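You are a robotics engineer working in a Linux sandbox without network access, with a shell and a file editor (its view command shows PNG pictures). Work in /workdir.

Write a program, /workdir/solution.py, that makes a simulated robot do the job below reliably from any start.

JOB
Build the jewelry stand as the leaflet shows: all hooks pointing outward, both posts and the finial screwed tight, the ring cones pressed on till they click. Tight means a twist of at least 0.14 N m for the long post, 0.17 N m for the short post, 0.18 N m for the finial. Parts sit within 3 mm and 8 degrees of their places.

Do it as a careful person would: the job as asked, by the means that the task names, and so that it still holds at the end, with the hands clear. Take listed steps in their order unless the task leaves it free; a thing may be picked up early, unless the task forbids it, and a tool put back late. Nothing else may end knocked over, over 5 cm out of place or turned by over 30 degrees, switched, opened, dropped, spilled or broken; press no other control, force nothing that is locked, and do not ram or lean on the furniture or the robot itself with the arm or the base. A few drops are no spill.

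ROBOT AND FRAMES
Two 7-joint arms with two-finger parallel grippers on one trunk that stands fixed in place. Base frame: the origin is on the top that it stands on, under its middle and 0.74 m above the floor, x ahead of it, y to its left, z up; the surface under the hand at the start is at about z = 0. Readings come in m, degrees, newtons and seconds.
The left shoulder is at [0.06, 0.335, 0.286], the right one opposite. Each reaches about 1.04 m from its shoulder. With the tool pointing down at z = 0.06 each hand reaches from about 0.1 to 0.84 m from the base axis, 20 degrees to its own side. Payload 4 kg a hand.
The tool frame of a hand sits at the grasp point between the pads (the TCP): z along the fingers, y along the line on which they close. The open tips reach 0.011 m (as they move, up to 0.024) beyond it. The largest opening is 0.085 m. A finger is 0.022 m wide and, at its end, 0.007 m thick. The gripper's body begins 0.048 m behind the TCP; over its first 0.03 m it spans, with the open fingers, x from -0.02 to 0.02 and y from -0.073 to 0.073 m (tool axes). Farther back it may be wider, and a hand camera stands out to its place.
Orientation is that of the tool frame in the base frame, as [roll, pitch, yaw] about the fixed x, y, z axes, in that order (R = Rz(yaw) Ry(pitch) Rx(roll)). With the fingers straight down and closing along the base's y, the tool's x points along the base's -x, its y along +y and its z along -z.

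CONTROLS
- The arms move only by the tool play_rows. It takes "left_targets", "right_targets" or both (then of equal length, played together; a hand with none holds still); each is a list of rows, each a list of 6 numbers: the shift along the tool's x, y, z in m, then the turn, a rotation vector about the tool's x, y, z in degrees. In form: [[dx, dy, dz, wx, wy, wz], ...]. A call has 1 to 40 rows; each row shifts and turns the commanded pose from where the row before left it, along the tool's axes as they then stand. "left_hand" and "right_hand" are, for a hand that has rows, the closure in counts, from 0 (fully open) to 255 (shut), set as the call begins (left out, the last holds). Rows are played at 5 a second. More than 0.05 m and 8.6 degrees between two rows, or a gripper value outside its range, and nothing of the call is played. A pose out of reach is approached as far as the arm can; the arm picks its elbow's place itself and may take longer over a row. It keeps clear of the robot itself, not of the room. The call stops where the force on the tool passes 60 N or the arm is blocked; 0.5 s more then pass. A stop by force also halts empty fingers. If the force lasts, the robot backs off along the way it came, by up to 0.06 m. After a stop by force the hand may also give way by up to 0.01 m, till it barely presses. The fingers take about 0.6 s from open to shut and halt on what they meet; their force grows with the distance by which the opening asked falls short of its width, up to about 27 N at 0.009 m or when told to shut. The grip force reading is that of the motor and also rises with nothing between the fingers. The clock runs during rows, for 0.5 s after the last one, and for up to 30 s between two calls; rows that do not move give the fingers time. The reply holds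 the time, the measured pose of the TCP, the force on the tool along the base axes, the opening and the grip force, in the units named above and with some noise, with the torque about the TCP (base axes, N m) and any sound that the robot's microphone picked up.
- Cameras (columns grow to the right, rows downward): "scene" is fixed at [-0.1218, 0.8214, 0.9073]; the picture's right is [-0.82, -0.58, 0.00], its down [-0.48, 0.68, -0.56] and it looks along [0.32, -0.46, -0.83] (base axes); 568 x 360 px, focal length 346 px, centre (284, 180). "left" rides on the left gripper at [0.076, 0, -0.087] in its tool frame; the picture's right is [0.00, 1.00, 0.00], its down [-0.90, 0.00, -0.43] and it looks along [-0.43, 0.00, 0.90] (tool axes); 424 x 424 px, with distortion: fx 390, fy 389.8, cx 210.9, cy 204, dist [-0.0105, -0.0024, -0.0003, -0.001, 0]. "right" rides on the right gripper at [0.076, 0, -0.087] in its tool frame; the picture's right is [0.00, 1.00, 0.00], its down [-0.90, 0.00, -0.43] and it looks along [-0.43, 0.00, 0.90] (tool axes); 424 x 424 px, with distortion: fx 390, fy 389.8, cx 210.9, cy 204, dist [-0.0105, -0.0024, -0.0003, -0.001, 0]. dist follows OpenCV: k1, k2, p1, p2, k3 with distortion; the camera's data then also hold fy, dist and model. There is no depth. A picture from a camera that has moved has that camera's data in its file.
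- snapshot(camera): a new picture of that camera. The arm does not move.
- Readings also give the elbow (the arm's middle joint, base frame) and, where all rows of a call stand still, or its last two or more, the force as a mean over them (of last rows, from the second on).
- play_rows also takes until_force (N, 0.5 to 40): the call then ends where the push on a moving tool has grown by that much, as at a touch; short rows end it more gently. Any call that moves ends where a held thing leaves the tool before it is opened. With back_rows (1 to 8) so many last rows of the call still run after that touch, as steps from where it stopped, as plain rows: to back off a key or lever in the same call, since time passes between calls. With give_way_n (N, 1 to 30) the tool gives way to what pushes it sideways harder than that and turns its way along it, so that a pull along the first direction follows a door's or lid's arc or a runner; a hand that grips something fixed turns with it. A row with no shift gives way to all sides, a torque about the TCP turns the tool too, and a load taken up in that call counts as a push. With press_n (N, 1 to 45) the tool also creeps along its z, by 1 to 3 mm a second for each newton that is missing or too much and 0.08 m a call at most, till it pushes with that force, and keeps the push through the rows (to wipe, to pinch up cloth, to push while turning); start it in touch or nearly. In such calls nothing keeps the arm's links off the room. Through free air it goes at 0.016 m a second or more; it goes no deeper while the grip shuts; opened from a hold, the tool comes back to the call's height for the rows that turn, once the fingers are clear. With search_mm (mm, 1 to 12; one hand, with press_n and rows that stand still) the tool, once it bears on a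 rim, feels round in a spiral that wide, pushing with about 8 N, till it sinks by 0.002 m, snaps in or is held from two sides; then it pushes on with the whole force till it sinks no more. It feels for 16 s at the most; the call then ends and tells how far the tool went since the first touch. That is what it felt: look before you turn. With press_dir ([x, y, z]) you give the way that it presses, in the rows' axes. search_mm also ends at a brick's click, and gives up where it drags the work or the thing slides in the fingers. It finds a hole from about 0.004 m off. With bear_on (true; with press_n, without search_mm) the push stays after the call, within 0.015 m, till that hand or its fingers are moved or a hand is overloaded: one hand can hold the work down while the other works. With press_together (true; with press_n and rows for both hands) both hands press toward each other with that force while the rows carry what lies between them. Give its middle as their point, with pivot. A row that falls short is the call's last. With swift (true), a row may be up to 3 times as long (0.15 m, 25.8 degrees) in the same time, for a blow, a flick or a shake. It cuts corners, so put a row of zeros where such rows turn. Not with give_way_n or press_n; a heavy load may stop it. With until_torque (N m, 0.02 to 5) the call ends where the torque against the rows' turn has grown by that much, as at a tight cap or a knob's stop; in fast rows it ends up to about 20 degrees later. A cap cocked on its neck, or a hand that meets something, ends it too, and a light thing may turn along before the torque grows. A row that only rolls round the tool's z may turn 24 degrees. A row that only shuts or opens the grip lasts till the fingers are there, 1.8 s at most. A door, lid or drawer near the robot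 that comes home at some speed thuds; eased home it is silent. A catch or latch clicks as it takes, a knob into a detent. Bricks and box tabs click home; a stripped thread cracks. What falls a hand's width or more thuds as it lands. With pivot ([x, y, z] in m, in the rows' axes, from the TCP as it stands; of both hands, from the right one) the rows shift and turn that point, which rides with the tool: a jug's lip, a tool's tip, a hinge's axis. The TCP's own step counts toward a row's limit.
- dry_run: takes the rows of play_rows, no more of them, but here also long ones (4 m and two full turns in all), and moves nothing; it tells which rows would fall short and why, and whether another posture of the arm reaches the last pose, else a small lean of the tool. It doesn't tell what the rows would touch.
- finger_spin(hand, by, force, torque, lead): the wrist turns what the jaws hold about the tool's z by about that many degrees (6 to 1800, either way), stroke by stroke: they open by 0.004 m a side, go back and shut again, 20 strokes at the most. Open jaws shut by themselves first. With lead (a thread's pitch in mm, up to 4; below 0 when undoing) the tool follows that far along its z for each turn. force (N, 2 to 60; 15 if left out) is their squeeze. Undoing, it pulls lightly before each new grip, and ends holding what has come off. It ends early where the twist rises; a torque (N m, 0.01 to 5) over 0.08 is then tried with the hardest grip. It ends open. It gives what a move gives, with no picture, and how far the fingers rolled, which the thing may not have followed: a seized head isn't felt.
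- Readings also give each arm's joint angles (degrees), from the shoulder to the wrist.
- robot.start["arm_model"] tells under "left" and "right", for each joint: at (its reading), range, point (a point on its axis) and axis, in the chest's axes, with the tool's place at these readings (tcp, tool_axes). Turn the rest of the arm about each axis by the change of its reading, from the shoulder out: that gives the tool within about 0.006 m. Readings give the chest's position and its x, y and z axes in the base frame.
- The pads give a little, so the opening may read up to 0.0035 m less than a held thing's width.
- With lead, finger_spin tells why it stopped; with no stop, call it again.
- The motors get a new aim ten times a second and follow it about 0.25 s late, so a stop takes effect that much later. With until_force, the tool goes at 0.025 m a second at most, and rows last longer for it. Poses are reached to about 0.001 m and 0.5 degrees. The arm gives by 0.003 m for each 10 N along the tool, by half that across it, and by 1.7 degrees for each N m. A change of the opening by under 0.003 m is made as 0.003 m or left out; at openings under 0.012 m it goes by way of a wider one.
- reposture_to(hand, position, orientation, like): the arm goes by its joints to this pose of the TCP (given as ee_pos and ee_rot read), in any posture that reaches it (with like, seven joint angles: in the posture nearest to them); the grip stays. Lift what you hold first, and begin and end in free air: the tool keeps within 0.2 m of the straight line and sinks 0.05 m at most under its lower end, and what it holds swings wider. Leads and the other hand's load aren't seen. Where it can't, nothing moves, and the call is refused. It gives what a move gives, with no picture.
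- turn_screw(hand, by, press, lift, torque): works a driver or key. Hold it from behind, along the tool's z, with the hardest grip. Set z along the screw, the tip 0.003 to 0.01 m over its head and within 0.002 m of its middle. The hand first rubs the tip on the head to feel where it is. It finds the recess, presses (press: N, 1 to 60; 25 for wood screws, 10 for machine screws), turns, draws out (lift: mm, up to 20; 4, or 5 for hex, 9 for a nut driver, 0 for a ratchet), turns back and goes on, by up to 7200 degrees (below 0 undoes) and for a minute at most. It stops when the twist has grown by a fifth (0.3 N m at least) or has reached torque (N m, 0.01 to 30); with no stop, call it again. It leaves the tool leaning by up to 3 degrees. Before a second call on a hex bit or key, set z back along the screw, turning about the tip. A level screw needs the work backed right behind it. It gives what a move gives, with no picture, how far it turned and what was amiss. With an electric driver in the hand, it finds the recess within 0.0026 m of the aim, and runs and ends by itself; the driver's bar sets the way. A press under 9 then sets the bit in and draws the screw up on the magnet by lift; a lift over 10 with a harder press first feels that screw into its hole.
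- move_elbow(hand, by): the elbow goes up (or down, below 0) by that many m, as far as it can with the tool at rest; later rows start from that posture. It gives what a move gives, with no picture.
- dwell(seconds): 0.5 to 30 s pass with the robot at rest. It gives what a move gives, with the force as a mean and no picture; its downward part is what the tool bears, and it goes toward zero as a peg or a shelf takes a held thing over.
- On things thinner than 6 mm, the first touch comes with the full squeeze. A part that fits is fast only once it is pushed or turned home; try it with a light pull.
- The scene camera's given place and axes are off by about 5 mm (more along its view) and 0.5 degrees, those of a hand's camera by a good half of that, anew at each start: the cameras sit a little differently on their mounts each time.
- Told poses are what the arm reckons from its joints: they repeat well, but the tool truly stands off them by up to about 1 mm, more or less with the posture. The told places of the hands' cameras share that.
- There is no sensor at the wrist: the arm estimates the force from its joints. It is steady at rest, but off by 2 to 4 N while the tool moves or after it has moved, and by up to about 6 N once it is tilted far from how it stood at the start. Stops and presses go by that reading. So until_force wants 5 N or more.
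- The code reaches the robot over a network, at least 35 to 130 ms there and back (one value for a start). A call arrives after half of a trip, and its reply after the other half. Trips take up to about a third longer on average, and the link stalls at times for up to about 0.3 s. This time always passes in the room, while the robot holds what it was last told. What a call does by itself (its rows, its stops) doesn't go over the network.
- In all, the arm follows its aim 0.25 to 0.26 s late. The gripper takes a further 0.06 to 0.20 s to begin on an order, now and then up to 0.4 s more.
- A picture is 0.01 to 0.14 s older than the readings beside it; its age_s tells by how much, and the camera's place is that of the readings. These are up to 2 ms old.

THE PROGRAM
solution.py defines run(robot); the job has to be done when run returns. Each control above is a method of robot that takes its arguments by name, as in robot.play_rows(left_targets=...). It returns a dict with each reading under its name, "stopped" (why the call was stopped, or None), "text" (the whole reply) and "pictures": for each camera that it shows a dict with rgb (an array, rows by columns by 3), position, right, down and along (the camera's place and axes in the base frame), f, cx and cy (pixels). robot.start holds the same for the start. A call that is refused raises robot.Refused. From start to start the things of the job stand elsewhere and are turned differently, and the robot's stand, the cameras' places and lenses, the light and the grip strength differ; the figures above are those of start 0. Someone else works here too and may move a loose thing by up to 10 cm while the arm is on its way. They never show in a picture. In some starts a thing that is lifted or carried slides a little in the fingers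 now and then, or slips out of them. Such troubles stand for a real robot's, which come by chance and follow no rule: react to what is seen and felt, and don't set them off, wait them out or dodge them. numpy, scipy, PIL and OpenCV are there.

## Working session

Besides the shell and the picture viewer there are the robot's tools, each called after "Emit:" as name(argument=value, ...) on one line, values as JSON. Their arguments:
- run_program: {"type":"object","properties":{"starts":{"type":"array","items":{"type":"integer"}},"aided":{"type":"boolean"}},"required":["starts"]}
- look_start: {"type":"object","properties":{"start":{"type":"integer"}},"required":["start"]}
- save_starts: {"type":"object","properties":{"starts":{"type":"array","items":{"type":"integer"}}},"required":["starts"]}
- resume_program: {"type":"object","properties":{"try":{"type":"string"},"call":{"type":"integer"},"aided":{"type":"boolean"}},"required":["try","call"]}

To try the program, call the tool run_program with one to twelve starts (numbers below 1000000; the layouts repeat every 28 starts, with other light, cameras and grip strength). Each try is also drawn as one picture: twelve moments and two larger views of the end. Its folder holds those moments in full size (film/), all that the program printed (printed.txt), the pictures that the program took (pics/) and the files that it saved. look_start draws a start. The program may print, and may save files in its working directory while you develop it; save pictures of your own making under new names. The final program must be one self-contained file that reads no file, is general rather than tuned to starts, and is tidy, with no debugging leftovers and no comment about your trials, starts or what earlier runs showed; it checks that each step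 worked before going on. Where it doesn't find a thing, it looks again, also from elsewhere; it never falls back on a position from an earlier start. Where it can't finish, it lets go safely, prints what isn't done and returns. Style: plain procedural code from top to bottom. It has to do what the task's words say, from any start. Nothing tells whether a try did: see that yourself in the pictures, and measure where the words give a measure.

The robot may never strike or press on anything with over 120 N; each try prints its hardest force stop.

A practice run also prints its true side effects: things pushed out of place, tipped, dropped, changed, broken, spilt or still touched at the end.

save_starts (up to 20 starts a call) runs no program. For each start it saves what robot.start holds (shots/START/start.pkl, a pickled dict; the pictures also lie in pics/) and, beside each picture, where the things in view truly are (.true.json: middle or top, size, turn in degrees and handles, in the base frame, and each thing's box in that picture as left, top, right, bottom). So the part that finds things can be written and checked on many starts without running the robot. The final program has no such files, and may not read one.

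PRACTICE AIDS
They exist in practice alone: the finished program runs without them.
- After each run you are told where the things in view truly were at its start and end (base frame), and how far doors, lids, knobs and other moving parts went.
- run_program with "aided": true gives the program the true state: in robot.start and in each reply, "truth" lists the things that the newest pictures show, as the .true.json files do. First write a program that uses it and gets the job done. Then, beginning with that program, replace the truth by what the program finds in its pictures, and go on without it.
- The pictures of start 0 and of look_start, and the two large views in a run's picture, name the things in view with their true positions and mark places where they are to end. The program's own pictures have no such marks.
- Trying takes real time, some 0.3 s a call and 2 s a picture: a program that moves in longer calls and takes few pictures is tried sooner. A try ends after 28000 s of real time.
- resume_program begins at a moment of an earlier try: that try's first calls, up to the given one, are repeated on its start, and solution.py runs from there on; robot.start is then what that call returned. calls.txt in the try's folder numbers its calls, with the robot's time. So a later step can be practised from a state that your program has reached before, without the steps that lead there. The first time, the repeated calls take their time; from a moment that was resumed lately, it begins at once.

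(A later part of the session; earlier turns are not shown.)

View /workdir/tmp/m.png

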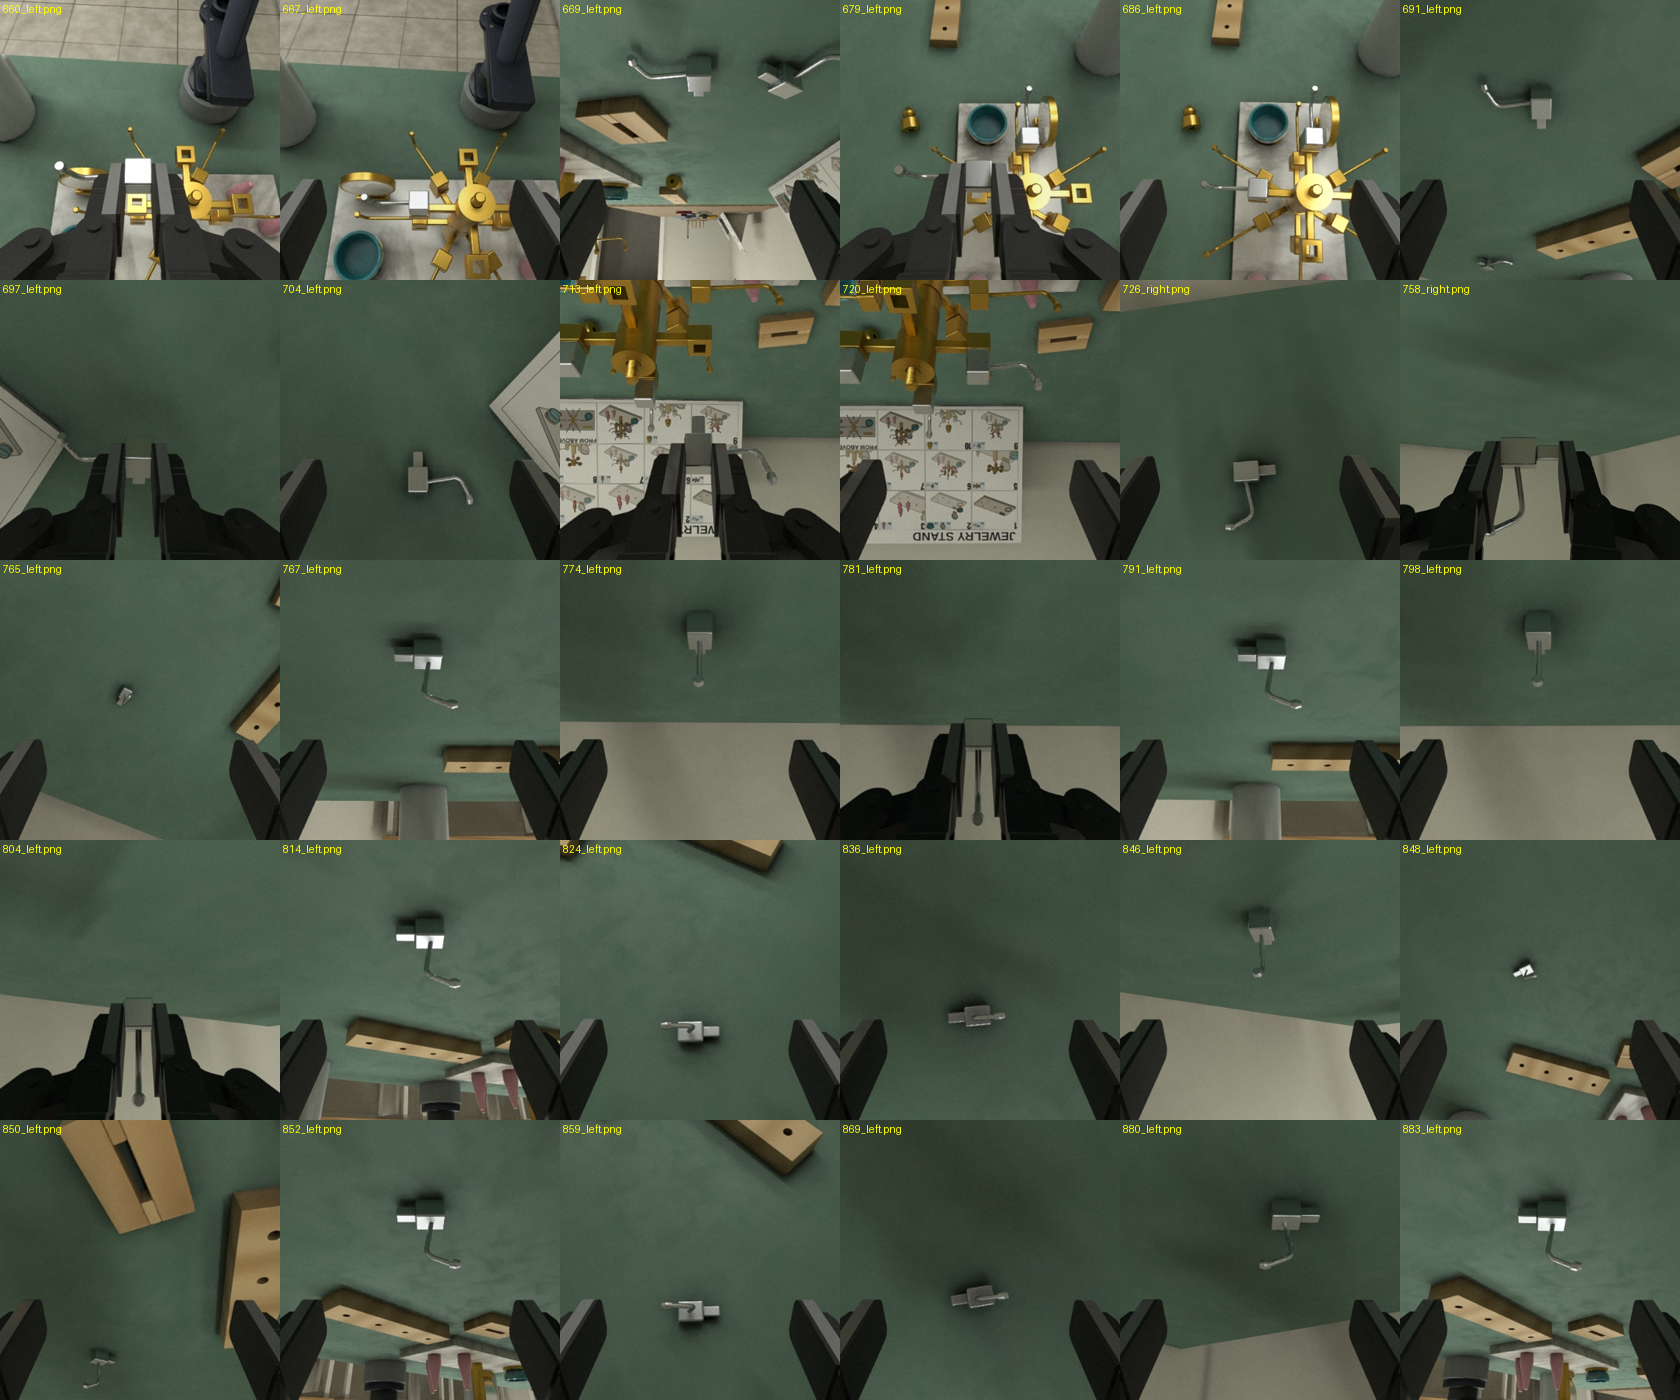

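```bash
cd /workdir && cat src/b_shapes.py && cat src/f_finding.py
```

```text
# ---------------------------------------------------------------- shapes, as lists of convex solids given in millimetres

def block(x0, x1, y0, y1, z0, z1):
    return np.array([[x, y, z] for x in (x0, x1) for y in (y0, y1) for z in (z0, z1)]) / 1000


def lathe(*profile, at=(0, 0), sides=20):
    """A round solid from pairs of height and radius."""
    angles = np.arange(sides) * 2 * np.pi / sides
    return np.array([[at[0] + r * np.cos(a), at[1] + r * np.sin(a), z] for z, r in profile for a in angles]) / 1000


def wire(start, end, radius):
    run, rise = end[0] - start[0], end[1] - start[1]
    along = shift(start[0] / 1000, 0, start[1] / 1000) @ turn("y", heading([rise, run]))
    return apply(along, lathe((0, radius), (np.hypot(run, rise), radius), sides=8))


def hook(bend):
    body = np.vstack([block(-7, 7, -6, 6, 1, 17), block(-6, 6, -7, 7, 1, 17), block(-6, 6, -6, 6, 0, 18)])
    knob = lathe((19.2, 0.9), (20.6, 2.05), (23.6, 2.05), (25, 0.9), at=(bend + 6.8, 0), sides=8)
    path = [(7, 9.65), (bend - 2.4, 6.3), (bend + 1.3, 8.6), (bend + 6.8, 22.1)]
    return [body, block(-3.3, 3.3, -3.3, 3.3, -11.7, 0), *[wire(start, end, 1.25) for start, end in zip(path, path[1:])], knob]


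HOOK_BLOCK = block(-6.7, 6.7, -6.7, 6.7, 0.3, 17.7)


def hub(ways):
    arm = [block(12, 33, -2.8, 2.8, 2.5, 8.7), block(32.65, 47.35, -7.35, 7.35, 0, 13)]
    return [lathe((0, 13), (26, 13))] + [apply(turn("z", 360 * i / ways), solid) for i in range(ways) for solid in arm]


def post(length):
    return [lathe((0, 12.5), (length, 12.5)), lathe((length, 3.88), (length + 38, 3.88))]


def mirror():
    rim = [np.vstack([apply(turn("y", a), block(29.5, 32, -4, 4, 0, 0)) for a in (angle, angle + 15)]) + [0, 0, 0.05]
           for angle in range(0, 360, 15)]
    return rim + [block(-17, 17, -3, 3, 14, 20)]


SLAB_TOP = 0.018
PEGS = [(125, 0), (90, 40), (90, -40)]
RING, SLOT = (-108, -28), (-100, 46)
SHAPE = {
    "slab": [block(-150, 150, -70, 70, 0, 17.5)],
    "mirror": mirror(),
    "dish": [lathe((0, 21.6), (8, 24.4), (26, 27.3), sides=32)],
    "cone": [lathe((0, 12), (15.5, 12), (54, 3.8), (57.6, 2.5))],
    "long post": post(70),
    "short post": post(40),
    "finial": [lathe((0, 13.3), (16, 13.3)), lathe((16, 9.9), (19.8, 6)), lathe((19.8, 6), (25.8, 9.9), (30.2, 8.3), (38.3, 1.7))],
    "six-way hub": hub(6),
    "four-way hub": hub(4),
    "long hook": hook(50),
    "short hook": hook(30),
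}
FITTINGS = [lathe((18, 3.7), (30, 3.7)), lathe((18, 27), (24, 27), at=RING, sides=32),
            block(SLOT[0] - 20.5, SLOT[0] + 20.5, SLOT[1] - 7, SLOT[1] + 7, 18, 32),
            *[lathe((18, 2.75), (25, 2.75), at=peg, sides=12) for peg in PEGS]]
LEAFLET = [np.array([[x, y, z] for x, z in ((0, 0), (152, 260), (162, 260), (192, 0)) for y in (-216, 216)]) / 1000]
COUNT = dict.fromkeys(SHAPE, 1) | {"cone": 3, "long hook": 6, "short hook": 4}
COLOUR = dict.fromkeys(SHAPE, "metal") | {"slab": "marble", "dish": "teal", "cone": "pink"}
MIDDLE = {kind: SHAPE[kind][0].mean(0) for kind in SHAPE} | {"mirror": np.array([0, 0, 0.05])}
HOOKS = ("long hook", "short hook")
ROUND = ("dish", "cone", "long post", "short post", "finial")
PERIOD = dict.fromkeys(SHAPE, 360) | {"slab": 180, "mirror": 180, "six-way hub": 60, "four-way hub": 90}
LEAST_AREA = dict.fromkeys(SHAPE, 250) | {"slab": 15000, "dish": 700, "six-way hub": 1000, "four-way hub": 800, "long hook": 130, "short hook": 130}


def resting(kind, attitude=np.eye(4)):
    """The pose in which a part with this attitude lies on the table, with its main body over the origin."""
    solids = [apply(attitude, solid) for solid in SHAPE[kind]]
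    middle = apply(attitude, MIDDLE[kind])
    return shift(-middle[0], -middle[1], -np.vstack(solids)[:, 2].min()) @ attitude


RESTS = {kind: [resting(kind)] for kind in SHAPE}
for name, tilt in (("cone", 101), ("long post", 90), ("short post", 90), ("finial", 90)):
    RESTS[name].append(resting(name, turn("y", tilt)))
for name, tilt, upside_down in (("long hook", 20, 173.6), ("short hook", 32, 170.7)):
    RESTS[name] = [resting(name, attitude) for attitude in (turn("x", 90), turn("x", -90), turn("y", -90), turn("y", tilt), turn("y", upside_down))]
RESTS["mirror"] = [np.eye(4), resting("mirror", turn("x", 90))]
STEADY_RESTS = RESTS | {"mirror": RESTS["mirror"][1:], "long hook": RESTS["long hook"][:4], "short hook": RESTS["short hook"][:3]}


def placed(solids, pose):
    return [apply(pose, solid) for solid in solids]


def skin(solids, spacing):
    """Points all over the surface of some solids."""
    points = []
    for solid in solids:
        for a, b, c in solid[ConvexHull(solid, qhull_options="QJ").simplices]:
            steps = np.linspace(0, 1, int(max(np.linalg.norm([b - a, c - a, c - b], axis=1)) / spacing) + 2)
            u, v = np.meshgrid(steps, steps)
            inside = u + v < 1.0001
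            points.append(a + np.outer(u[inside], b - a) + np.outer(v[inside], c - a))
    points = np.vstack(points)
    return points[np.unique(np.round(points / spacing), axis=0, return_index=True)[1]]


SKIN = {kind: skin(SHAPE[kind], 0.003) for kind in SHAPE if kind != "slab"}
SKIN["slab"] = np.vstack([skin(SHAPE["slab"], 0.008), skin(FITTINGS, 0.004)])


def tip_reach(width):
    """How far the finger tips reach beyond the TCP at an opening."""
    return np.sqrt(0.0575 ** 2 - (width / 2 - 0.0056) ** 2) - 0.0337


def pads(width):
    half, tip = 500 * width + 0.1, 1000 * tip_reach(width)
    edge = [(5.75 + 5.3 * np.cos(a), tip - 5.3 + 5.3 * np.sin(a)) for a in np.radians([0, 22, 45, 68, 90])] + [(11.05, tip - 37)]
    return [np.array([[sx * x, sy * y, z] for x, z in edge for sx in (1, -1) for y in (half, half + 6.45)]) / 1000 for sy in (1, -1)]


def finger_links(width):
    half, tip = 500 * width, 1000 * tip_reach(width)
    return [solid * [1, side, 1] for side in (1, -1)
            for solid in (block(-8, 8, half + 5, half + 13, tip - 40, tip - 7), block(-14, 14, half + 2, half + 29, tip - 70, tip - 38))]


HAND_BODY = [block(-20, 20, -74, 74, -105, -48), block(-38, 38, -38, 38, -140, -85), block(20, 100, -18, 18, -125, -86),
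             block(-57, -20, -25, 25, -128, -86), block(-46, 81, -46, 46, -178, -136), block(-46, 46, -46, 46, -350, -178)]


# ---------------------------------------------------------------- finding things

CERTAIN = 9


def middle_of(thing):
    return apply(thing["pose"], MIDDLE[thing["kind"]])


def is_upright(pose):
    return pose[2, 2] > 0.97


def loose(*kinds):
    return [thing for thing in state["things"] if not thing["fitted"] and thing is not state["held"]
            and (not kinds or thing["kind"] in kinds)]


def known(kind):
    return sum(thing["kind"] == kind for thing in state["things"])


def missing(kind):
    return known(kind) < COUNT[kind]


def fitted(*kinds):
    return [thing for thing in state["things"] if thing["fitted"] and (not kinds or thing["kind"] in kinds)]


def solids_of(things):
    return [solid for thing in things for solid in placed(FITTINGS if thing["kind"] == "slab" else SHAPE[thing["kind"]], thing["pose"])]


def usable_pixels(view, covers):
    """The pixels that the fingers, what they hold and some other things leave free."""
    return view["free"] & ~cv2.dilate(silhouette(view, solids_of(covers + [state["held"]] * bool(state["held"]))), disc(5))


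def best_overlays(view, evidence, pixel, rests, floor, scale):
    """Slides the outlines of some kinds and resting poses over the evidence round a pixel, and gives their poses, the best first."""
    small = cv2.resize(evidence, None, fx=scale, fy=scale, interpolation=cv2.INTER_AREA)
    rows, columns = np.nonzero(small > 0.1)
    spot, padded, overlays = back_project(view, pixel, floor + 0.01)[0], np.pad(small, 200), []
    for kind, rest in rests if len(rows) else ():
        period, tries = PERIOD[kind] if is_upright(rest) else 360, []
        for yaw in [0] if kind in ROUND and is_upright(rest) else range(0, period, 15 if period == 360 else 8):
            pose = shift(spot[0], spot[1], floor) @ turn("z", yaw) @ rest
            flats = [(project(view, solid) + 0.5) * scale - 0.5 for solid in placed(SHAPE[kind], pose)]
            low, high = np.floor(np.vstack(flats).min(0)).astype(int), np.ceil(np.vstack(flats).max(0)).astype(int)
            size = np.minimum(high - low + 1, 200)
            corner = np.array([columns.min(), rows.min()]) - size * 2 // 3
            end = np.array([columns.max(), rows.max()]) + size * 2 // 3 + 2
            window = padded[corner[1] + 200:end[1] + 200, corner[0] + 200:end[0] + 200]
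            template = paint([flat - low for flat in flats], size[::-1]).astype(np.float32)
            _, gain, _, at = cv2.minMaxLoc(cv2.matchTemplate(window, template, cv2.TM_CCORR))
            middle = apply(pose, MIDDLE[kind])
            moved = back_project(view, project(view, middle[None]) + (corner + at - low) / scale, middle[2])[0]
            tries.append((gain, kind, shift(*(moved - middle)) @ pose))
        overlays += sorted(tries, key=lambda overlay: -overlay[0])[:2]
    return [(kind, pose) for _, kind, pose in sorted(overlays, key=lambda overlay: -overlay[0])]


def fit_loose(kind, pose, play, *seen):
    """Fits a part to some views, each with its usable pixels: by colour, and metal also by sharp edges, as it mirrors what is round it."""
    pose, match, shown = fit([(view, COLOUR[kind], SHAPE[kind], free) for view, free in seen], pose, play)
    if COLOUR[kind] != "metal":
        return pose, match, shown
    crisp, sharpness, _ = fit([(view, "sharp", SHAPE[kind], free) for view, free in seen], pose, play, reaches=(5, 3, 2))
    if kind == "short hook":
        return crisp, max(sharpness - 0.05, (match + sharpness) / 2), shown
    return pose, (match + sharpness) / 2, shown


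def right_metal(view, kind, mask):
    """Whether some pixels have the colour of a part's metal: silver for short hooks, or else brass, unless it glares."""
    brass = (view["brass"] * mask).sum() / max(1, (view["metal"] * mask).sum())
    glare = (mask * (view["light"] > 1.9)).sum() > 0.2 * mask.sum()
    return COLOUR[kind] != "metal" or (brass < 0.5 if kind == "short hook" else brass > 0.25 or glare)


def judge(view, kind, pose, free, evidence):
    """Fits a resting part to a view and tells how well it explains what is there."""
    pose, match, shown = fit_loose(kind, pose, (6, 6, 0.2, 0.2, 0.2, 10), (view, free))
    mask = silhouette(view, placed(SHAPE[kind], pose))
    ring = cv2.dilate(mask, disc(8)) & ~mask & view["free"]
    ray = view["eye"][:3, 3] - pose[:3, 3]
    distance = np.linalg.norm(ray)
    end_on = kind in ROUND and kind != "dish" and abs(ray @ pose[:3, 2]) > 0.965 * distance
    match *= 1 if right_metal(view, kind, mask) else 0.4
    return {"kind": kind, "pose": pose, "fitted": False, "match": match, "shown": shown, "mask": mask,
            "gain": (evidence * mask).sum(), "green": ((view["table"] + view["wood"]) * ring).sum() / max(1, ring.sum()),
            "trust": match * shown / (0.3 + distance) / (1 + end_on)}


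def search(view, colour, free):
    """The parts of one colour that a view shows lying about. What only looks a little like one is noted in the view."""
    found, wanted = [], [kind for kind in SHAPE if COLOUR[kind] == colour and (kind == "slab" or len(fitted(kind)) < COUNT[kind])]
    left = (view[colour] > 0.4).astype(np.uint8) & free
    if colour != "marble":
        left &= cv2.dilate(bare_table(view), disc(30)) | view["slab"]
    count, labels = cv2.connectedComponents(cv2.dilate(left, disc(3)))
    for label in range(1, count):
        blob = left & (labels == label)
        while blob.any():
            pixel = np.argwhere(blob).mean(0)[::-1]
            spot = back_project(view, pixel, 0.01)[0]
            distance = np.linalg.norm(spot - view["eye"][:3, 3])
            area = blob.sum() * (1000 * distance / view["lens"][0, 0]) ** 2
            kinds = [kind for kind in wanted if area > LEAST_AREA[kind]]
            if not kinds or distance > 0.9 or inside(spot[None], state["edges"])[0] < 0:
                break
            on_slab = colour != "marble" and (np.abs(apply(inverse(state["slab"]["pose"]), spot)[:2]) < [0.145, 0.065]).all()
            evidence = (np.where(left & ~cv2.dilate(blob, disc(2)), 0.3, view[colour]) - 0.3).astype(np.float32) * free
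            evidence = np.where(cv2.dilate(blob, disc(4)), evidence, np.minimum(evidence, 0))
            scale = min(1, distance / 0.45) / (5 if colour == "marble" else 1)
            overlays = best_overlays(view, evidence, pixel, [(kind, rest) for kind in kinds for rest in RESTS[kind]], SLAB_TOP * on_slab, scale)
            judged = [judge(view, kind, pose, free, evidence) for kind, pose in overlays[:8]]
            best = max(judged, key=lambda thing: thing["gain"] * (0.3 + thing["match"]), default=None)
            if best is None or best["gain"] <= 0:
                break
            if best["match"] > 0.55 and best["shown"] > 0.45 and (on_slab or best["green"] > 0.3):
                found.append({key: best[key] for key in ("kind", "pose", "fitted", "match", "shown", "trust")})
            elif on_slab or best["green"] > 0.3:
                view["oddities"] += [(best["match"], kind, middle_of(best)) for kind in kinds if right_metal(view, kind, blob)]
            blob &= ~cv2.dilate(best["mask"], disc(3))
            free = free & ~best["mask"]
    return found


def find_slab(views):
    """The slab's pose; its fittings tell which way round it lies."""
    best = (0.5, None)
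    for view in views:
        for thing in search(view, "marble", view["free"]):
            for yaw in (0, 180):
                sights = [(view, "marble", SHAPE["slab"], view["free"]), (view, "brass", FITTINGS, view["free"])]
                pose = fit(sights, thing["pose"] @ turn("z", yaw), (6, 6, 0.2, 0.2, 0.2, 5))[0]
                _, match, shown = fit([(view, "sharp", FITTINGS, view["free"])], pose, (1, 1, 0.2, 0.2, 0.2, 0.5), reaches=(2,))
                best = max(best, (match * min(1, 0.4 + shown * thing["shown"]), pose), key=lambda option: option[0])
    return best[1]


def same_place(one, other):
    """Whether two findings are of the same part."""
    distance = np.linalg.norm(middle_of(one)[:2] - middle_of(other)[:2])
    if distance > 0.07 or COLOUR[one["kind"]] != COLOUR[other["kind"]]:
        return False
    first, second = [apply(thing["pose"], SKIN[thing["kind"]])[:, :2] for thing in (one, other)]
    return distance < 0.013 or any((cKDTree(a).query(b)[0] < 0.002).mean() > 0.4 for a, b in ((first, second), (second, first)))


def update_things(view):
    """Brings the list of loose parts up to date with a view."""
    for thing in loose():
        pixels = project(view, apply(thing["pose"], SKIN[thing["kind"]]))
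        empty = np.maximum(view["table"] + view["wood"], view["slab"] * (thing["kind"] != "short hook") * (1 - view[COLOUR[thing["kind"]]]))
        if pick_pixels(empty * view["free"], pixels).mean() > 0.7:
            forget(thing)
    free, found = usable_pixels(view, fitted()), []
    for colour in ("teal", "pink", "metal"):
        found += search(view, colour, free)
        free = free & ~cv2.dilate(silhouette(view, solids_of(found)), disc(2))
    for new in found:
        beside = [other["kind"] for other in found if other["kind"] != new["kind"] and same_place(other, new)]
        old = sorted([thing for thing in loose() if thing["kind"] not in beside and same_place(thing, new)], key=lambda thing: -thing["trust"])
        if not old:
            state["things"].append(new)
        elif new["trust"] > 0.85 * old[0]["trust"]:
            old[0].update(new)
            for thing in old[1:]:
                forget(thing)
    map_clutter(view)


def forget(thing):
    """Strikes a part off the list and notes its last place, to look there if it is missed; first of all if it has been in hand."""
    state["things"] = [other for other in state["things"] if other is not thing]
    hints = state["hints"][thing["kind"]]
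    hints.insert(0 if "grip" in thing else len(hints), middle_of(thing) * [1, 1, 0])
```

```bash
cd /workdir && cat src/h_grasps.py
```

```text
# ---------------------------------------------------------------- grasps and plans

GAPE, SKEW_GAPE = 0.010, 0.018
HOVER = 0.06
REGRIP_COST = 600
LEAST_ROOM, SQUEEZE = 0.001, -0.003
OPEN_HAND = hand_shape(OPEN)


def grasps_at(tip, back, closing, width, fits, cost=0, gape=GAPE):
    """Both ways to take a part with the finger tips' middle at a point (in mm) and the hand lying back along a direction."""
    width, back = width / 1000, np.array(back, float)
    tools = [make_pose(np.array(tip) / 1000 + tip_reach(width) * back, np.array([np.cross(y, -back), y, -back]).T)
             for y in (np.array(closing, float), -np.array(closing, float))]
    return [{"tool": tool, "width": width, "fits": fits, "cost": cost, "gape": gape, "shape": hand_shape(width + gape),
             "may skew": False, "lengthwise": False} for tool in tools]


def sin_cos(degrees):
    return np.sin(np.radians(degrees)), np.cos(np.radians(degrees))


def pad_dip(lean):
    """How far, in mm, a leaning pad's corner lies below the middle of its tip."""
    sin, cos = sin_cos(abs(lean))
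    return 5.75 * sin + 5.3 * (1 - cos)


def grasps_from_above(height, width, yaws=(0,), gape=GAPE):
    found = []
    for lean in (0, 15, -15, 30, -30):
        sin, cos = sin_cos(lean)
        for yaw in yaws:
            axes = turn("z", yaw)[:3, :3]
            found += grasps_at(axes @ [6 * sin, 0, height + pad_dip(lean)], axes @ [-sin, 0, cos], axes[:, 1], width, True, 4 * abs(lean), gape)
    return found


def round_grasps(radius, height, tilt=90, most_slant=0):
    """From the top for fitting; aslant to stand the part up or to shift it."""
    found = grasps_at((0, 0, max(2.8, height - 2)), (0, 0, 1), (0, 1, 0), 2 * radius, True)
    for slant in (20, 38, 45, 52, 70, 130, 110, 90):
        sin, cos = sin_cos(slant)
        tip = (min(6, radius - 2.5 - pad_dip(90 - slant) + (tilt - 90) / 10), 0, max(height, pad_dip(slant) + 2.5))
        found += grasps_at(tip, (-sin, 0, cos), (0, 1, 0), 2 * radius, slant <= most_slant, 900 * (slant <= most_slant))
    return [grasp | {"may skew": True} for grasp in found]


def side_grasps(kind, *places):
    """Where something lies close beside a round part, it is shifted by some other place, given by height and radius."""
    found, rest = [], RESTS[kind][1]
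    for height, radius in places:
        along, _, above = 1000 * apply(rest, [0, 0, height / 1000])
        for lean in (0, 25, -25):
            sin, cos = sin_cos(lean)
            found += grasps_at((along, 0, max(above - 5, 2.5 + pad_dip(lean))), (sin, 0, cos), (0, 1, 0), 2 * radius, False, 500)
    return [grasp | {"tool": inverse(rest) @ grasp["tool"]} for grasp in found]


def end_grasps(kind):
    """Where there is no room beside a lying round part, it is shifted by its two ends."""
    rest, found = RESTS[kind][1], []
    along = 1000 * np.vstack(placed(SHAPE[kind], rest))[:, 0]
    for lean in (0, 20, -20, 35, -35):
        sin, cos = sin_cos(lean)
        tip = ((along.min() + along.max()) / 2, -7 * np.sign(lean), (1.5 if kind == "cone" else 4) + pad_dip(lean))
        found += grasps_at(tip, (0, sin, cos), (1, 0, 0), np.ptp(along), False, 400)
    return [grasp | {"tool": inverse(rest) @ grasp["tool"]} for grasp in found]


def hook_grasps():
    """A lying hook is taken aslant by its block, clear of its rod, so that a quarter turn stands it up in the hand."""
    found = []
    for side in (1, -1):
        for slant in (45, 52, 38, 0, 20, -20, -45, 58, -58):
            sin, cos = sin_cos(slant)
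            cost = 2 * abs(slant - 45) * (slant > 30) + 300 * (abs(slant) > 55)
            found += grasps_at((0, side * 2.8 * cos, 9.6 + 2.8 * sin), (0, side * cos, sin), (1, 0, 0), 14, 30 < slant < 55, cost)
        for slant in (0, 25, -25):
            sin, cos = sin_cos(slant)
            found += grasps_at((0, side * (pad_dip(slant) + 2), 2), (0, side * cos, sin), (1, 0, 0), 14, False, 250)
        for lean in (0, 25, -25, 45, -45, 58, -58):
            sin, cos = sin_cos(lean)
            found += grasps_at((-2 * sin, side * (pad_dip(lean) - 4), 3.1), (sin, side * cos, 0), (0, 0, 1), 29.8, False, 30 + 4 * max(0, abs(lean) - 25))
    for lean in (0, 20, -20, 45, -45):
        sin, cos = sin_cos(lean)
        found += grasps_at((-2 * sin, 0, 5 + pad_dip(lean)), (sin, 0, cos), (0, 1, 0), 14, True, abs(lean) + 4 * max(0, abs(lean) - 20))
    return found


def toppled_hook_grasps():
    """A hook may also lie on the back of its block, with its rod in the air."""
    found = []
    for lean in (45, 35, 20, 0, -20, -45):
        sin, cos = sin_cos(lean)
        found += grasps_at((pad_dip(lean) - 4.5, 0, 9 - 4 * sin), (cos, 0, sin), (0, 1, 0), 14, lean > 30, 350 - lean)
    for side in (1, -1):
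        sin, cos = sin_cos(45)
        found += grasps_at((1.3, 1.3 * side, 3.1), (cos, side * sin, 0), (0, 0, 1), 29.8, False, 300)
    return found


def mirror_grasps():
    """A mirror that has fallen over is taken aslant across its rim."""
    found = grasps_from_above(54, 8)
    for side in (1, -1):
        for slant in (45, 35, 55):
            sin, cos = sin_cos(slant)
            found += grasps_at((0, side * (pad_dip(slant) - 2.3), 50 - 6 * sin), (0, side * cos, sin), (1, 0, 0), 63.7, True, 300 + 4 * abs(slant - 45))
    return found


GRASPS = {
    "mirror": mirror_grasps(),
    "dish": grasps_from_above(10, 54.6),
    "cone": side_grasps("cone", (33, 10)) + end_grasps("cone") + round_grasps(12, 0, 101, 20),
    "long post": side_grasps("long post", (8, 12.4), (25, 12.4), (68, 12.4)) + round_grasps(12.4, 48),
    "short post": side_grasps("short post", (2, 12.4), (38, 12.4), (62, 3.9)) + end_grasps("short post") + round_grasps(12.4, 20),
    "finial": side_grasps("finial", (29, 9.9)) + end_grasps("finial") + round_grasps(13.3, 0),
    "six-way hub": grasps_from_above(14, 26, (0, 30, 60, 90, 120, 150), 0.007),
    "four-way hub": grasps_from_above(14, 26, (0, 45, 90, 135), 0.007),
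    "long hook": hook_grasps() + toppled_hook_grasps(),
    "short hook": hook_grasps() + toppled_hook_grasps(),
}


def backed(tools, grasp, height=HOVER):
    """The way to and from a grasp: straight up or, to get under the stand's hooks, along the fingers."""
    return tools @ shift(z=-1.7 * height) if grasp["lengthwise"] else raised(tools, height)


def alike(kind, pose, step=20):
    """The poses that a part cannot be told from."""
    if kind in ROUND and is_upright(pose):
        return [pose @ turn("z", yaw) for yaw in range(0, 360, step)]
    return [pose]


def skewed(thing, angle):
    """The pose that a lying part takes when jaws close on it askew."""
    pivot = shift(*(middle_of(thing) if thing["kind"] in HOOKS else apply(thing["pose"], GRASPS[thing["kind"]][-1]["tool"][:3, 3])))
    return pivot @ turn("z", angle) @ inverse(pivot) @ thing["pose"]


def free_spots(thing):
    """Roomy places on the table, near the part or near the slab, where a part can be put down for a new grip."""
    cells, points = grid(0.02, 0), obstacles(without=thing)
    cells = cells[(inside(cells, state["edges"]) > 0.09) & (FEET.query(cells[:, :2])[0] > 0.19)]
    room, from_post = cKDTree(points[points[:, 2] < 0.15, :2]).query(cells[:, :2])[0], np.linalg.norm(cells - state["slab"]["pose"][:3, 3], axis=1)
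    room[from_post < 0.18] = 0
    detour = np.linalg.norm(cells - middle_of(thing), axis=1) + from_post + 4 * np.maximum(0.22 - leeway(cells), 0)
    merit = np.where(room > (0.075 if "hub" in thing["kind"] or "long" in thing["kind"] else 0.05), np.minimum(room, 0.09) - 0.1 * detour, -9)
    left, right = [np.abs(np.linalg.norm(cells[:, :2] - SHOULDER[hand][:2], axis=1) - 0.46) < 0.22 for hand in HANDS]
    spots = []
    for zone in [left & right] * 8 + [left & ~right, right & ~left] * 5:
        if merit[zone].max(initial=-9) > -9:
            spots.append(cells[zone][np.argmax(merit[zone])])
            merit[np.linalg.norm(cells - spots[-1], axis=1) < 0.09] = -9
    return spots


def way_stations(thing):
    """The poses in which a part can rest between two grips, in groups of poses that are alike."""
    kind, stations = thing["kind"], []
    for spot in [] if thing["fitted"] else free_spots(thing):
        for rest in STEADY_RESTS[kind]:
            yaws = [0] if kind in ROUND and is_upright(rest) else range(0, 2 * PERIOD[kind] if "hub" in kind else 360, 30)
            stations += [alike(kind, shift(*spot) @ turn("z", yaw) @ rest, 30) for yaw in yaws]
    return stations


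def reach_costs(hand, grasp, poses):
    """For a grasp on a part at many poses: how awkward it is for the arm, and its postures there and above."""
    tools = poses @ grasp["tool"]
    costs, joints = np.full(len(tools), np.inf), np.zeros((len(tools), 2, 7), np.float32)
    chosen = np.flatnonzero((tools[:, 2, 2] < -0.42) & (np.abs(tools[:, 2, 1]) < 0.56))
    chosen = chosen[floor_room(tools[chosen], grasp["shape"]) > 0.002]
    for failed_hand, failed in state["failed"]:
        if failed_hand == hand:
            chosen = chosen[np.abs((tools[chosen] - failed) * [1, 1, 1, 15]).max((1, 2), initial=0) > 0.25]
    if len(chosen):
        down, above = solve_arm(hand, tools[chosen]), solve_arm(hand, backed(tools[chosen], grasp))
        bend, roll, pitch, spin = np.abs(down[..., 3:]).transpose(2, 0, 1)
        awkward = 0.3 * (roll + spin) + 5 * np.maximum(25 - pitch, 0) + 2 * np.maximum(roll - 90, 0) + 8 * np.maximum(np.abs(bend - 92) - 43, 0)
        awkward += 10 * np.maximum(np.maximum(roll, spin) - 155, 0) + 15 * np.maximum(pitch - 103, 0)
        awkward += 1000 * np.abs(tools[chosen, 2, 1:2])
        awkward = np.where(np.abs(above - down).max(2) < 40, awkward, np.inf)
        costs[chosen] = awkward.min(1)
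        joints[chosen] = np.stack([down, above], 2)[np.arange(len(chosen)), awkward.argmin(1)]
    return costs, joints


def room_cost(hand, shape, joints, points, least):
    """What the lack of room at a grasp costs."""
    room = posture_clearance(hand, joints[0], shape, points)
    if room < least or posture_clearance(hand, joints[1], OPEN_HAND, points) < 0.003:
        return np.inf
    return 20000 * max(0, 0.008 - room) + 200000 * max(0, LEAST_ROOM - room)


def can_draw_out(kind, pose, grasp, shape, points):
    loaded = hand_shape(grasp["width"], placed(SHAPE[kind], inverse(grasp["tool"])))
    return all(clearance(backed(pose @ grasp["tool"], grasp, height), solids, points) > 0
               for height in np.linspace(0.006, HOVER, 8) for solids in (shape, loaded))


def cheapest_chain(costs, grasp_costs):
    """From costs by station and hold: the pairs of them that lead from the first station to the last, or None."""
    ahead, onward = [costs[-1] + grasp_costs], []
    for _ in range(3):
        onward.append((costs[1:-1] + ahead[-1]).min(1) + REGRIP_COST)
        ahead.append(np.minimum(ahead[0], (costs[1:-1] + onward[-1][:, None]).min(0, initial=np.inf) + grasp_costs))
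    chain, station = [], 0
    for level in (3, 2, 1, 0):
        hold = np.argmin(costs[station] + ahead[level])
        if np.isinf(costs[station, hold] + ahead[level][hold]):
            return None
        if ahead[0][hold] <= ahead[level][hold]:
            return chain + [(station, hold), (len(costs) - 1, hold)]
        chain += [(station, hold), (1 + np.argmin(costs[1:-1, hold] + onward[level - 1]), hold)]
        station = chain[-1][0]


def plan(thing, goals=None, least=LEAST_ROOM):
    """The picks and places, in turn, that bring a part to one of the goal poses (or any free spot) with few grips; or None."""
    kind, points = thing["kind"], {hand: with_other_arm(obstacles(without=thing), hand) for hand in HANDS}
    holds = [(hand, grasp) for hand in HANDS for grasp in GRASPS[kind]]
    if least == SQUEEZE:
        holds += [(hand, grasp | {"lengthwise": True, "cost": grasp["cost"] + 300, "may skew": grasp["may skew"] or kind in HOOKS, "fits": False})
                  for hand, grasp in holds]
    skews = (15, -15, 30, -30) if kind in ROUND + HOOKS and not is_upright(thing["pose"]) else ()
    stations = [alike(kind, thing["pose"]) + [skewed(thing, angle) for angle in skews], *way_stations(thing)]
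    stations.append([pose for goal in goals for pose in alike(kind, goal)] if goals else sum(stations[1:], []) or [thing["pose"]])
    poses, firsts = np.concatenate(stations), np.cumsum([0] + [len(station) for station in stations])
    if thing is state["held"]:
        holds.append((thing["hand"], thing["grasp"] | {"tool": inverse(thing["grip"]), "lengthwise": False}))
    costs, joints = [np.stack(table, 1) for table in zip(*[reach_costs(hand, grasp, poses) for hand, grasp in holds])]
    costs[firsts[-2]:, [bool(goals) and not grasp["fits"] for _, grasp in holds]] = np.inf
    costs[1:1 + len(skews)] += 200 + 10 * np.abs(skews).reshape(-1, 1) + [0 if grasp["may skew"] else np.inf for _, grasp in holds]
    costs[:firsts[1]] += [80 * (OTHER[hand] not in state["parked"]) for hand, _ in holds]
    costs += 60 * np.linalg.norm(poses[:, :3, 3] - thing["pose"][:3, 3], axis=1, keepdims=True)
    checked = np.zeros(costs.shape, bool)
    if thing is state["held"]:
        costs[:firsts[1]], costs[0, -1], checked[0, -1] = np.inf, 0, True
    while chain := cheapest_chain(np.minimum.reduceat(costs, firsts[:-1]), np.array([grasp["cost"] for _, grasp in holds])):
        steps = [(firsts[station] + np.argmin(costs[firsts[station]:firsts[station + 1], hold]), hold) for station, hold in chain]
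        if all(checked[step] for step in steps):
            return [{"hand": holds[hold][0], "grasp": holds[hold][1], "pose": poses[row], "joints": joints[row, hold, 1].astype(float),
                     "skew": (0, *skews)[row] if row <= len(skews) else 0, "cost": costs[row, hold], "least": least} for row, hold in steps]
        for row, hold in steps:
            if not checked[row, hold]:
                hand, grasp = holds[hold]
                shape = hand_shape(grasp["width"] + GAPE + SKEW_GAPE) if 0 < row <= len(skews) else grasp["shape"]
                costs[row, hold] += room_cost(hand, shape, joints[row, hold], points[hand], least if row < firsts[1] else LEAST_ROOM)
                if grasp["lengthwise"] and not can_draw_out(kind, poses[row], grasp, shape, points[hand]):
                    costs[row, hold] = np.inf
                checked[row, hold] = True
    return None
```

```bash
cd /workdir && cat src/i_handling.py
```

```text
# ---------------------------------------------------------------- measuring from close by

def sight_of(view, thing):
    """A sight of one part, without the edges that it shares with the stand's parts of the same colour."""
    colour = COLOUR[thing["kind"]]
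    others = silhouette(view, solids_of([other for other in fitted() if other is not thing and (colour == "metal" or COLOUR[other["kind"]] == colour)]))
    own = cv2.dilate(silhouette(view, solids_of([thing])), disc(1))
    return view, colour if colour == "pink" else "sharp", SHAPE[thing["kind"]], view["free"] & (own | ~cv2.dilate(others, disc(3)))


def measure_grip(view):
    """Finds out how the held part sits between the fingers, and tells whether that is still as it was gripped."""
    held = state["held"]
    frame, sights = view["tool"] @ shift(z=tip_reach(view["width"]) - 0.007), [(view, "sharp", SHAPE[held["kind"]], view["free"])]
    if "hub" in held["kind"]:
        turned = best_fit(sights, [held["pose"] @ turn("z", angle) for angle in range(-24, 25, 4)], (0.3, 0.3, 0.3, 0.2, 0.2, 3), held["pose"])[0]
        held["pose"] = held["pose"] @ turn("z", heading((inverse(held["pose"]) @ turned)[:3, 0]))
    local, give = inverse(frame) @ held["pose"], 0.3 if held["kind"] == "mirror" else 1

    def slide(pose):
        return gap(inverse(frame) @ pose @ inverse(local), np.eye(4))

    def merit(result):
        return result[1] - min(0.25, np.dot(slide(result[0]), [50, 0.012]))

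    fits = [fit(sights, held["pose"], (0.4, 0.2, 0.4, 0.3, give, 0.3), frame, (4, 3, 2)),
            fit(sights, held["pose"], (0.6, 0.3, 0.6, give, 2 * give, give), frame, (8, 6, 4, 3, 2))]
    if max(fits, key=merit)[1] < 0.75:
        steps = np.linspace(-0.008, 0.008, 5)
        guesses = [frame @ shift(x, 0, z) @ turn("y", angle * give) @ local for x in steps for z in steps for angle in (0, 15, -15)]
        guesses += [raised(held["pose"], -sag) for sag in (0.012, 0.016, 0.02, 0.024)]
        slid = [fit(sights, guess, (1.5, 0.3, 1.5, give, 4 * give, give), frame, (7, 4, 3, 2)) for guess in guesses]
        fits += [result for result in slid if result[1] > 0.62]
    pose, match, _ = max(fits, key=merit)
    note("grip", held["kind"], match, (inverse(frame) @ pose @ inverse(local))[:3, 3], slide(pose)[1])
    if match < 0.5 or abs(view["width"] - held["width"]) > 0.0025:
        note("DOUBTFUL")
        return False
    distance, angle = slide(pose)
    held["pose"], held["grip"] = pose, inverse(view["tool"]) @ pose
    return distance < 0.0025 and angle < 6


def move_things(things, change):
    for thing in things:
        thing["pose"] = change @ thing["pose"]


def level(change, near):
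    """The level part of a change of pose, as it acts near a point."""
    return shift(*apply(change, near)[:2]) @ turn("z", heading(change[:3, 0])) @ shift(*-near[:2])


def tier(hub):
    """A fitted hub and the hooks on it."""
    return [hub] + fitted("long hook" if hub["kind"] == "six-way hub" else "short hook")


def fit_brass(view, things, change, near, play, *marble):
    """The change of pose that brings some of the stand's parts onto their edges in a view."""
    covers = [thing for thing in fitted("dish", "cone", "short hook") + [state["held"]] if thing]
    free = view["free"] & ~cv2.dilate(silhouette(view, solids_of(covers)), disc(4))
    solids = solids_of([thing for thing in things if thing["kind"] not in ("dish", "cone", "short hook")])
    rest = solids_of([thing for thing in fitted() if not any(thing is other for other in things)])
    mask = cv2.dilate(silhouette(view, placed(solids, change)), disc(1))
    sights = [(view, "brass", solids, free & (mask | ~cv2.dilate(silhouette(view, rest), disc(3))))]
    sights += [(view, "marble", outline, free & ~cv2.dilate(mask, disc(4))) for outline in marble]
    return fit(sights, change, play, shift(*near), (14, 9, 5, 3, 2))


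def about(point, degrees):
    return shift(*point) @ turn("z", degrees) @ shift(*-point)


def track_hub(view, guesses=range(-24, 25, 4)):
    """Finds out how far the top hub has turned on its post, and where that stands."""
    for hub in fitted("four-way hub") or fitted("six-way hub"):
        axis, sights = hub["pose"][:3, 3], [(view, "sharp", solids_of(tier(hub)), usable_pixels(view, []))]
        change, match, shown = best_fit(sights, [about(axis, angle) for angle in guesses], (0.5, 0.5, 0.2, 0.1, 0.1, 3), shift(*axis))
        note("hub", match, shown, apply(change, axis) - axis, heading(change[:3, 0]))
        if match > 0.45 and shown > 0.25:
            move_things(tier(hub), about(axis, heading(change[:3, 0])))
            move_things(fitted(), shift(*(apply(change, axis) - axis)[:2]))


def track_stand(view, near):
    """Brings the stand's pose, and the turn of its top hub, up to date with a view that shows a spot on it."""
    track_hub(view)
    change, match, _ = fit_brass(view, fitted(), np.eye(4), near, (3, 3, 0.3, 0.1, 0.1, 1), placed(SHAPE["slab"], state["slab"]["pose"]))
    note("stand", match, apply(change, near) - near, heading(change[:3, 0]))
    if match < 0.35:
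        state["stand lost"] = True
        raise Trouble("the stand does not look as expected")
    move_things(fitted(), level(change, near))
    track_hub(view, (0,))


# ---------------------------------------------------------------- taking and putting down

def avoid(step):
    state["failed"].append((step["hand"], step["pose"] @ step["grasp"]["tool"]))


def approach(step):
    """Takes the arm to the posture above a pick or a place; one that it cannot get to is not planned again."""
    try:
        use(step["hand"])
        travel(step["hand"], step["joints"])
    except Blocked:
        avoid(step)
        raise


def rise(hand, height=HOVER):
    tool = tool_pose(hand)
    move(hand, raised(tool, 0.016), raised(tool, height), step=0.012)


def back_out(pick, **options):
    tool = tool_pose(pick["hand"])
    return move(pick["hand"], backed(tool, pick["grasp"], 0.016), backed(tool, pick["grasp"]), step=0.012, **options)


def spot_part(thing, view):
    """Makes sure that a part is where it was thought to be, and measures its pose."""
    kind = thing["kind"]
    if thing["fitted"]:
        return track_stand(view, thing["pose"][:3, 3])
    update_things(view)
    if thing["kind"] != kind or not any(other is thing for other in loose()):
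        raise Trouble(f"the {kind} is not where it was")
    thing["pose"], match, shown = fit_loose(kind, thing["pose"], (4, 4, 0.3, 0.2, 0.2, 6), (view, usable_pixels(view, fitted())))
    note("spot", kind, match, shown, thing["pose"][:3, 3])
    if match < (0.45 if thing["trust"] == CERTAIN else 0.62) or shown < 0.4:
        forget(thing)
        examine(kind, middle_of(thing))
        raise Trouble(f"the {kind} does not look as expected")


def grip(thing, pick):
    """Looks at a part from close by and closes the jaws on it. After two tries in vain, each further one is made from another side."""
    hand, grasp, kind = pick["hand"], pick["grasp"], thing["kind"]
    approach(pick)
    open_jaws(hand)
    state["doubts"] += 1
    if state["doubts"] > 2:
        avoid(pick)
    spot_part(thing, look(hand))
    poses = [pose @ turn("z", yaw) for pose in alike(kind, skewed(thing, pick["skew"]), 1) for yaw in range(0, 360, PERIOD[kind])]
    pose = min(poses, key=lambda option: gap(option, pick["pose"])[1])
    distance, angle = gap(pose, pick["pose"])
    if distance > 0.012 or angle > 12:
        raise Trouble(f"the {kind} lies otherwise than expected")
    tool, width = pose @ grasp["tool"], grasp["width"] + grasp["gape"] + SKEW_GAPE * bool(pick["skew"])
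    if clearance(tool, hand_shape(width), with_other_arm(obstacles(without=thing), hand)) < pick["least"] - 0.0015:
        avoid(pick)
        raise Trouble(f"there is no room to grip the {kind}")
    if grasp["lengthwise"]:
        set_jaws(hand, width)
    move(hand, backed(tool, grasp, 0.05), backed(tool, grasp, 0.03), width=width, step=0.007)
    if not move(hand, tool, step=0.004, until_force=10)["stopped"] and gap(tool, tool_pose(hand))[0] < 0.003:
        set_jaws(hand, 0)
    note("gripped", opening(hand), grasp["width"], apply(inverse(tool), tool_pose(hand)[:3, 3]))
    if not -0.005 < opening(hand) - grasp["width"] < 0.002:
        set_jaws(hand, width)
        back_out(pick)
        avoid(pick)
        thing["trust"] = 0.3
        raise Trouble(f"the {kind} was not gripped well")
    state["doubts"] = 0
    offset = apply(inverse(tool_pose(hand)), tool[:3, 3]) * [1, 0, 1]
    thing.update(hand=hand, grasp=grasp, grip=shift(*offset) @ inverse(grasp["tool"]), width=opening(hand))


def take(thing, pick):
    """Grips a part and lifts it, unless it is fast to something."""
    grip(thing, pick)
    state["held"], state["last"], thing["fitted"], tool = thing, thing, False, tool_pose(pick["hand"])
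    if back_out(pick, until_force=14)["stopped"]:
        move(pick["hand"], tool, step=0.003)
        let_go(thing)
        avoid(pick)
        raise Trouble(f"the {thing['kind']} does not come free")


def let_go(thing, height=HOVER):
    """Opens the jaws a little and lifts the hand clear of a part."""
    state["held"], thing["trust"] = None, 0.3
    if opening(thing["hand"]) < thing["width"] + 0.004:
        set_jaws(thing["hand"], thing["width"] + thing["grasp"]["gape"])
    rise(thing["hand"], height)


def put_down(place):
    """Sets the held part on the table. A hook does not roll, so its pose is then well known."""
    held = state["held"]
    approach(place)
    as_gripped = measure_grip(look(held["hand"]))
    tool = place["pose"] @ inverse(held["grip"])
    stopped = move(held["hand"], raised(tool, 0.04), raised(tool, 0.004), step=0.005, until_force=8)["stopped"]
    if not stopped:
        move(held["hand"], raised(tool, -0.0005), step=0.001, until_force=6)
    held["pose"] = place["pose"]
    let_go(held)
    if as_gripped and not stopped and held["kind"] in HOOKS:
        held["trust"] = CERTAIN


def put_down_here():
    """Lowers the held part till it touches what is under it, and lets it go."""
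    held = state["held"]
    tool = tool_pose(held["hand"])
    move(held["hand"], raised(tool, -tool[2, 3]), step=0.003, until_force=7)
    held["pose"] = tool_pose(held["hand"]) @ held["grip"]
    let_go(held)


def room_at(spots, points):
    return (np.linalg.norm(spots[:, None, :2] - points[:, :2], axis=2) - points[:, 3]).min(1)


def strokes(thing):
    """Where the finger tips could start and end to push a part to a roomier place, the best first."""
    skin, points, found = apply(thing["pose"], SKIN[thing["kind"]]), obstacles(without=thing), []
    for floor in (0, SLAB_TOP + 0.002)[:1 + (skin[:, 2].max() > SLAB_TOP + 0.012)]:
        in_way = points[np.abs(points[:, 2] - floor - 0.02) < 0.02]
        needed = min(0.015, room_at(middle_of(thing)[None], in_way)[0] - 0.002)
        for bearing in range(0, 360, 20):
            frame = shift(*middle_of(thing)[:2], floor) @ turn("z", bearing)
            local = apply(inverse(frame), skin)
            lane = local[(np.abs(local[:, 1]) < 0.014) & (local[:, 2] > 0.005), 0]
            for length in (0.05, 0.09) if len(lane) else ():
                path = apply(frame, np.linspace(0.012, length, 8)[:, None] * [1, 0, 0])
                from_post = np.linalg.norm([middle_of(thing)[:2], path[-1, :2]] - state["slab"]["pose"][:2, 3], axis=1)
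                if room_at(path, in_way).min() > needed and inside(path, state["edges"]).min() > 0.08 and from_post[1] > min(from_post[0], 0.13):
                    merit = min(0.08, room_at(path[-1:], points[points[:, 2] < 0.15])[0]) - 0.1 * length
                    found.append((merit, apply(frame, [[lane.min() - 0.018, 0, 0], [length - 0.015, 0, 0]])))
    return [ends for _, ends in sorted(found, key=lambda stroke: -stroke[0])]


def plan_shove(thing):
    """A hand, its posture at the outset and the poses by which its shut fingers get behind a part and push it; or None."""
    shape, own = hand_shape(0), balls(apply(thing["pose"], SKIN[thing["kind"]]), 0.002)
    points = {hand: with_other_arm(obstacles(without=thing), hand) for hand in HANDS}
    tips = [turn("z", yaw) @ turn("y", 180 - lean) @ turn("z", roll) @ shift(z=-tip_reach(0))
            for lean in (0, 25, 45, 62, 75) for yaw in range(0, 360, 30) for roll in range(0, 360, 90 if lean else 360)]
    tips = [raised(tool, 0.0025 - apply(tool, np.vstack(pads(0)))[:, 2].min()) for tool in tips]
    for start, end in strokes(thing)[:24]:
        for tool in tips:
            path = [shift(*start) @ tool @ shift(z=-back) for back in (0.08, 0.04, 0.02, 0)] + [shift(*spot) @ tool for spot in np.linspace(start, end, 5)[1:]]
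            for hand in HANDS:
                for series in solve_arm(hand, np.array(path), 10).transpose(1, 0, 2):
                    if (np.abs(np.diff(series, axis=0)).max() < 25 and all(clearance(pose, shape, own) > 0 for pose in path[:4])
                            and all(posture_clearance(hand, joints, shape, points[hand]) > 0.0015 for joints in series[::-1])):
                        return hand, series[0], path
    return None


def shove(thing, hand, joints, path):
    use(hand)
    set_jaws(hand, 0)
    travel(hand, joints)
    if not move(hand, path[3], step=0.005, until_force=7)["stopped"]:
        move(hand, path[-1], step=0.005, until_force=6)
    move(hand, path[3], path[0], step=0.012)
    thing["pose"] = path[-1] @ inverse(path[3]) @ thing["pose"]
    forget(thing)
```

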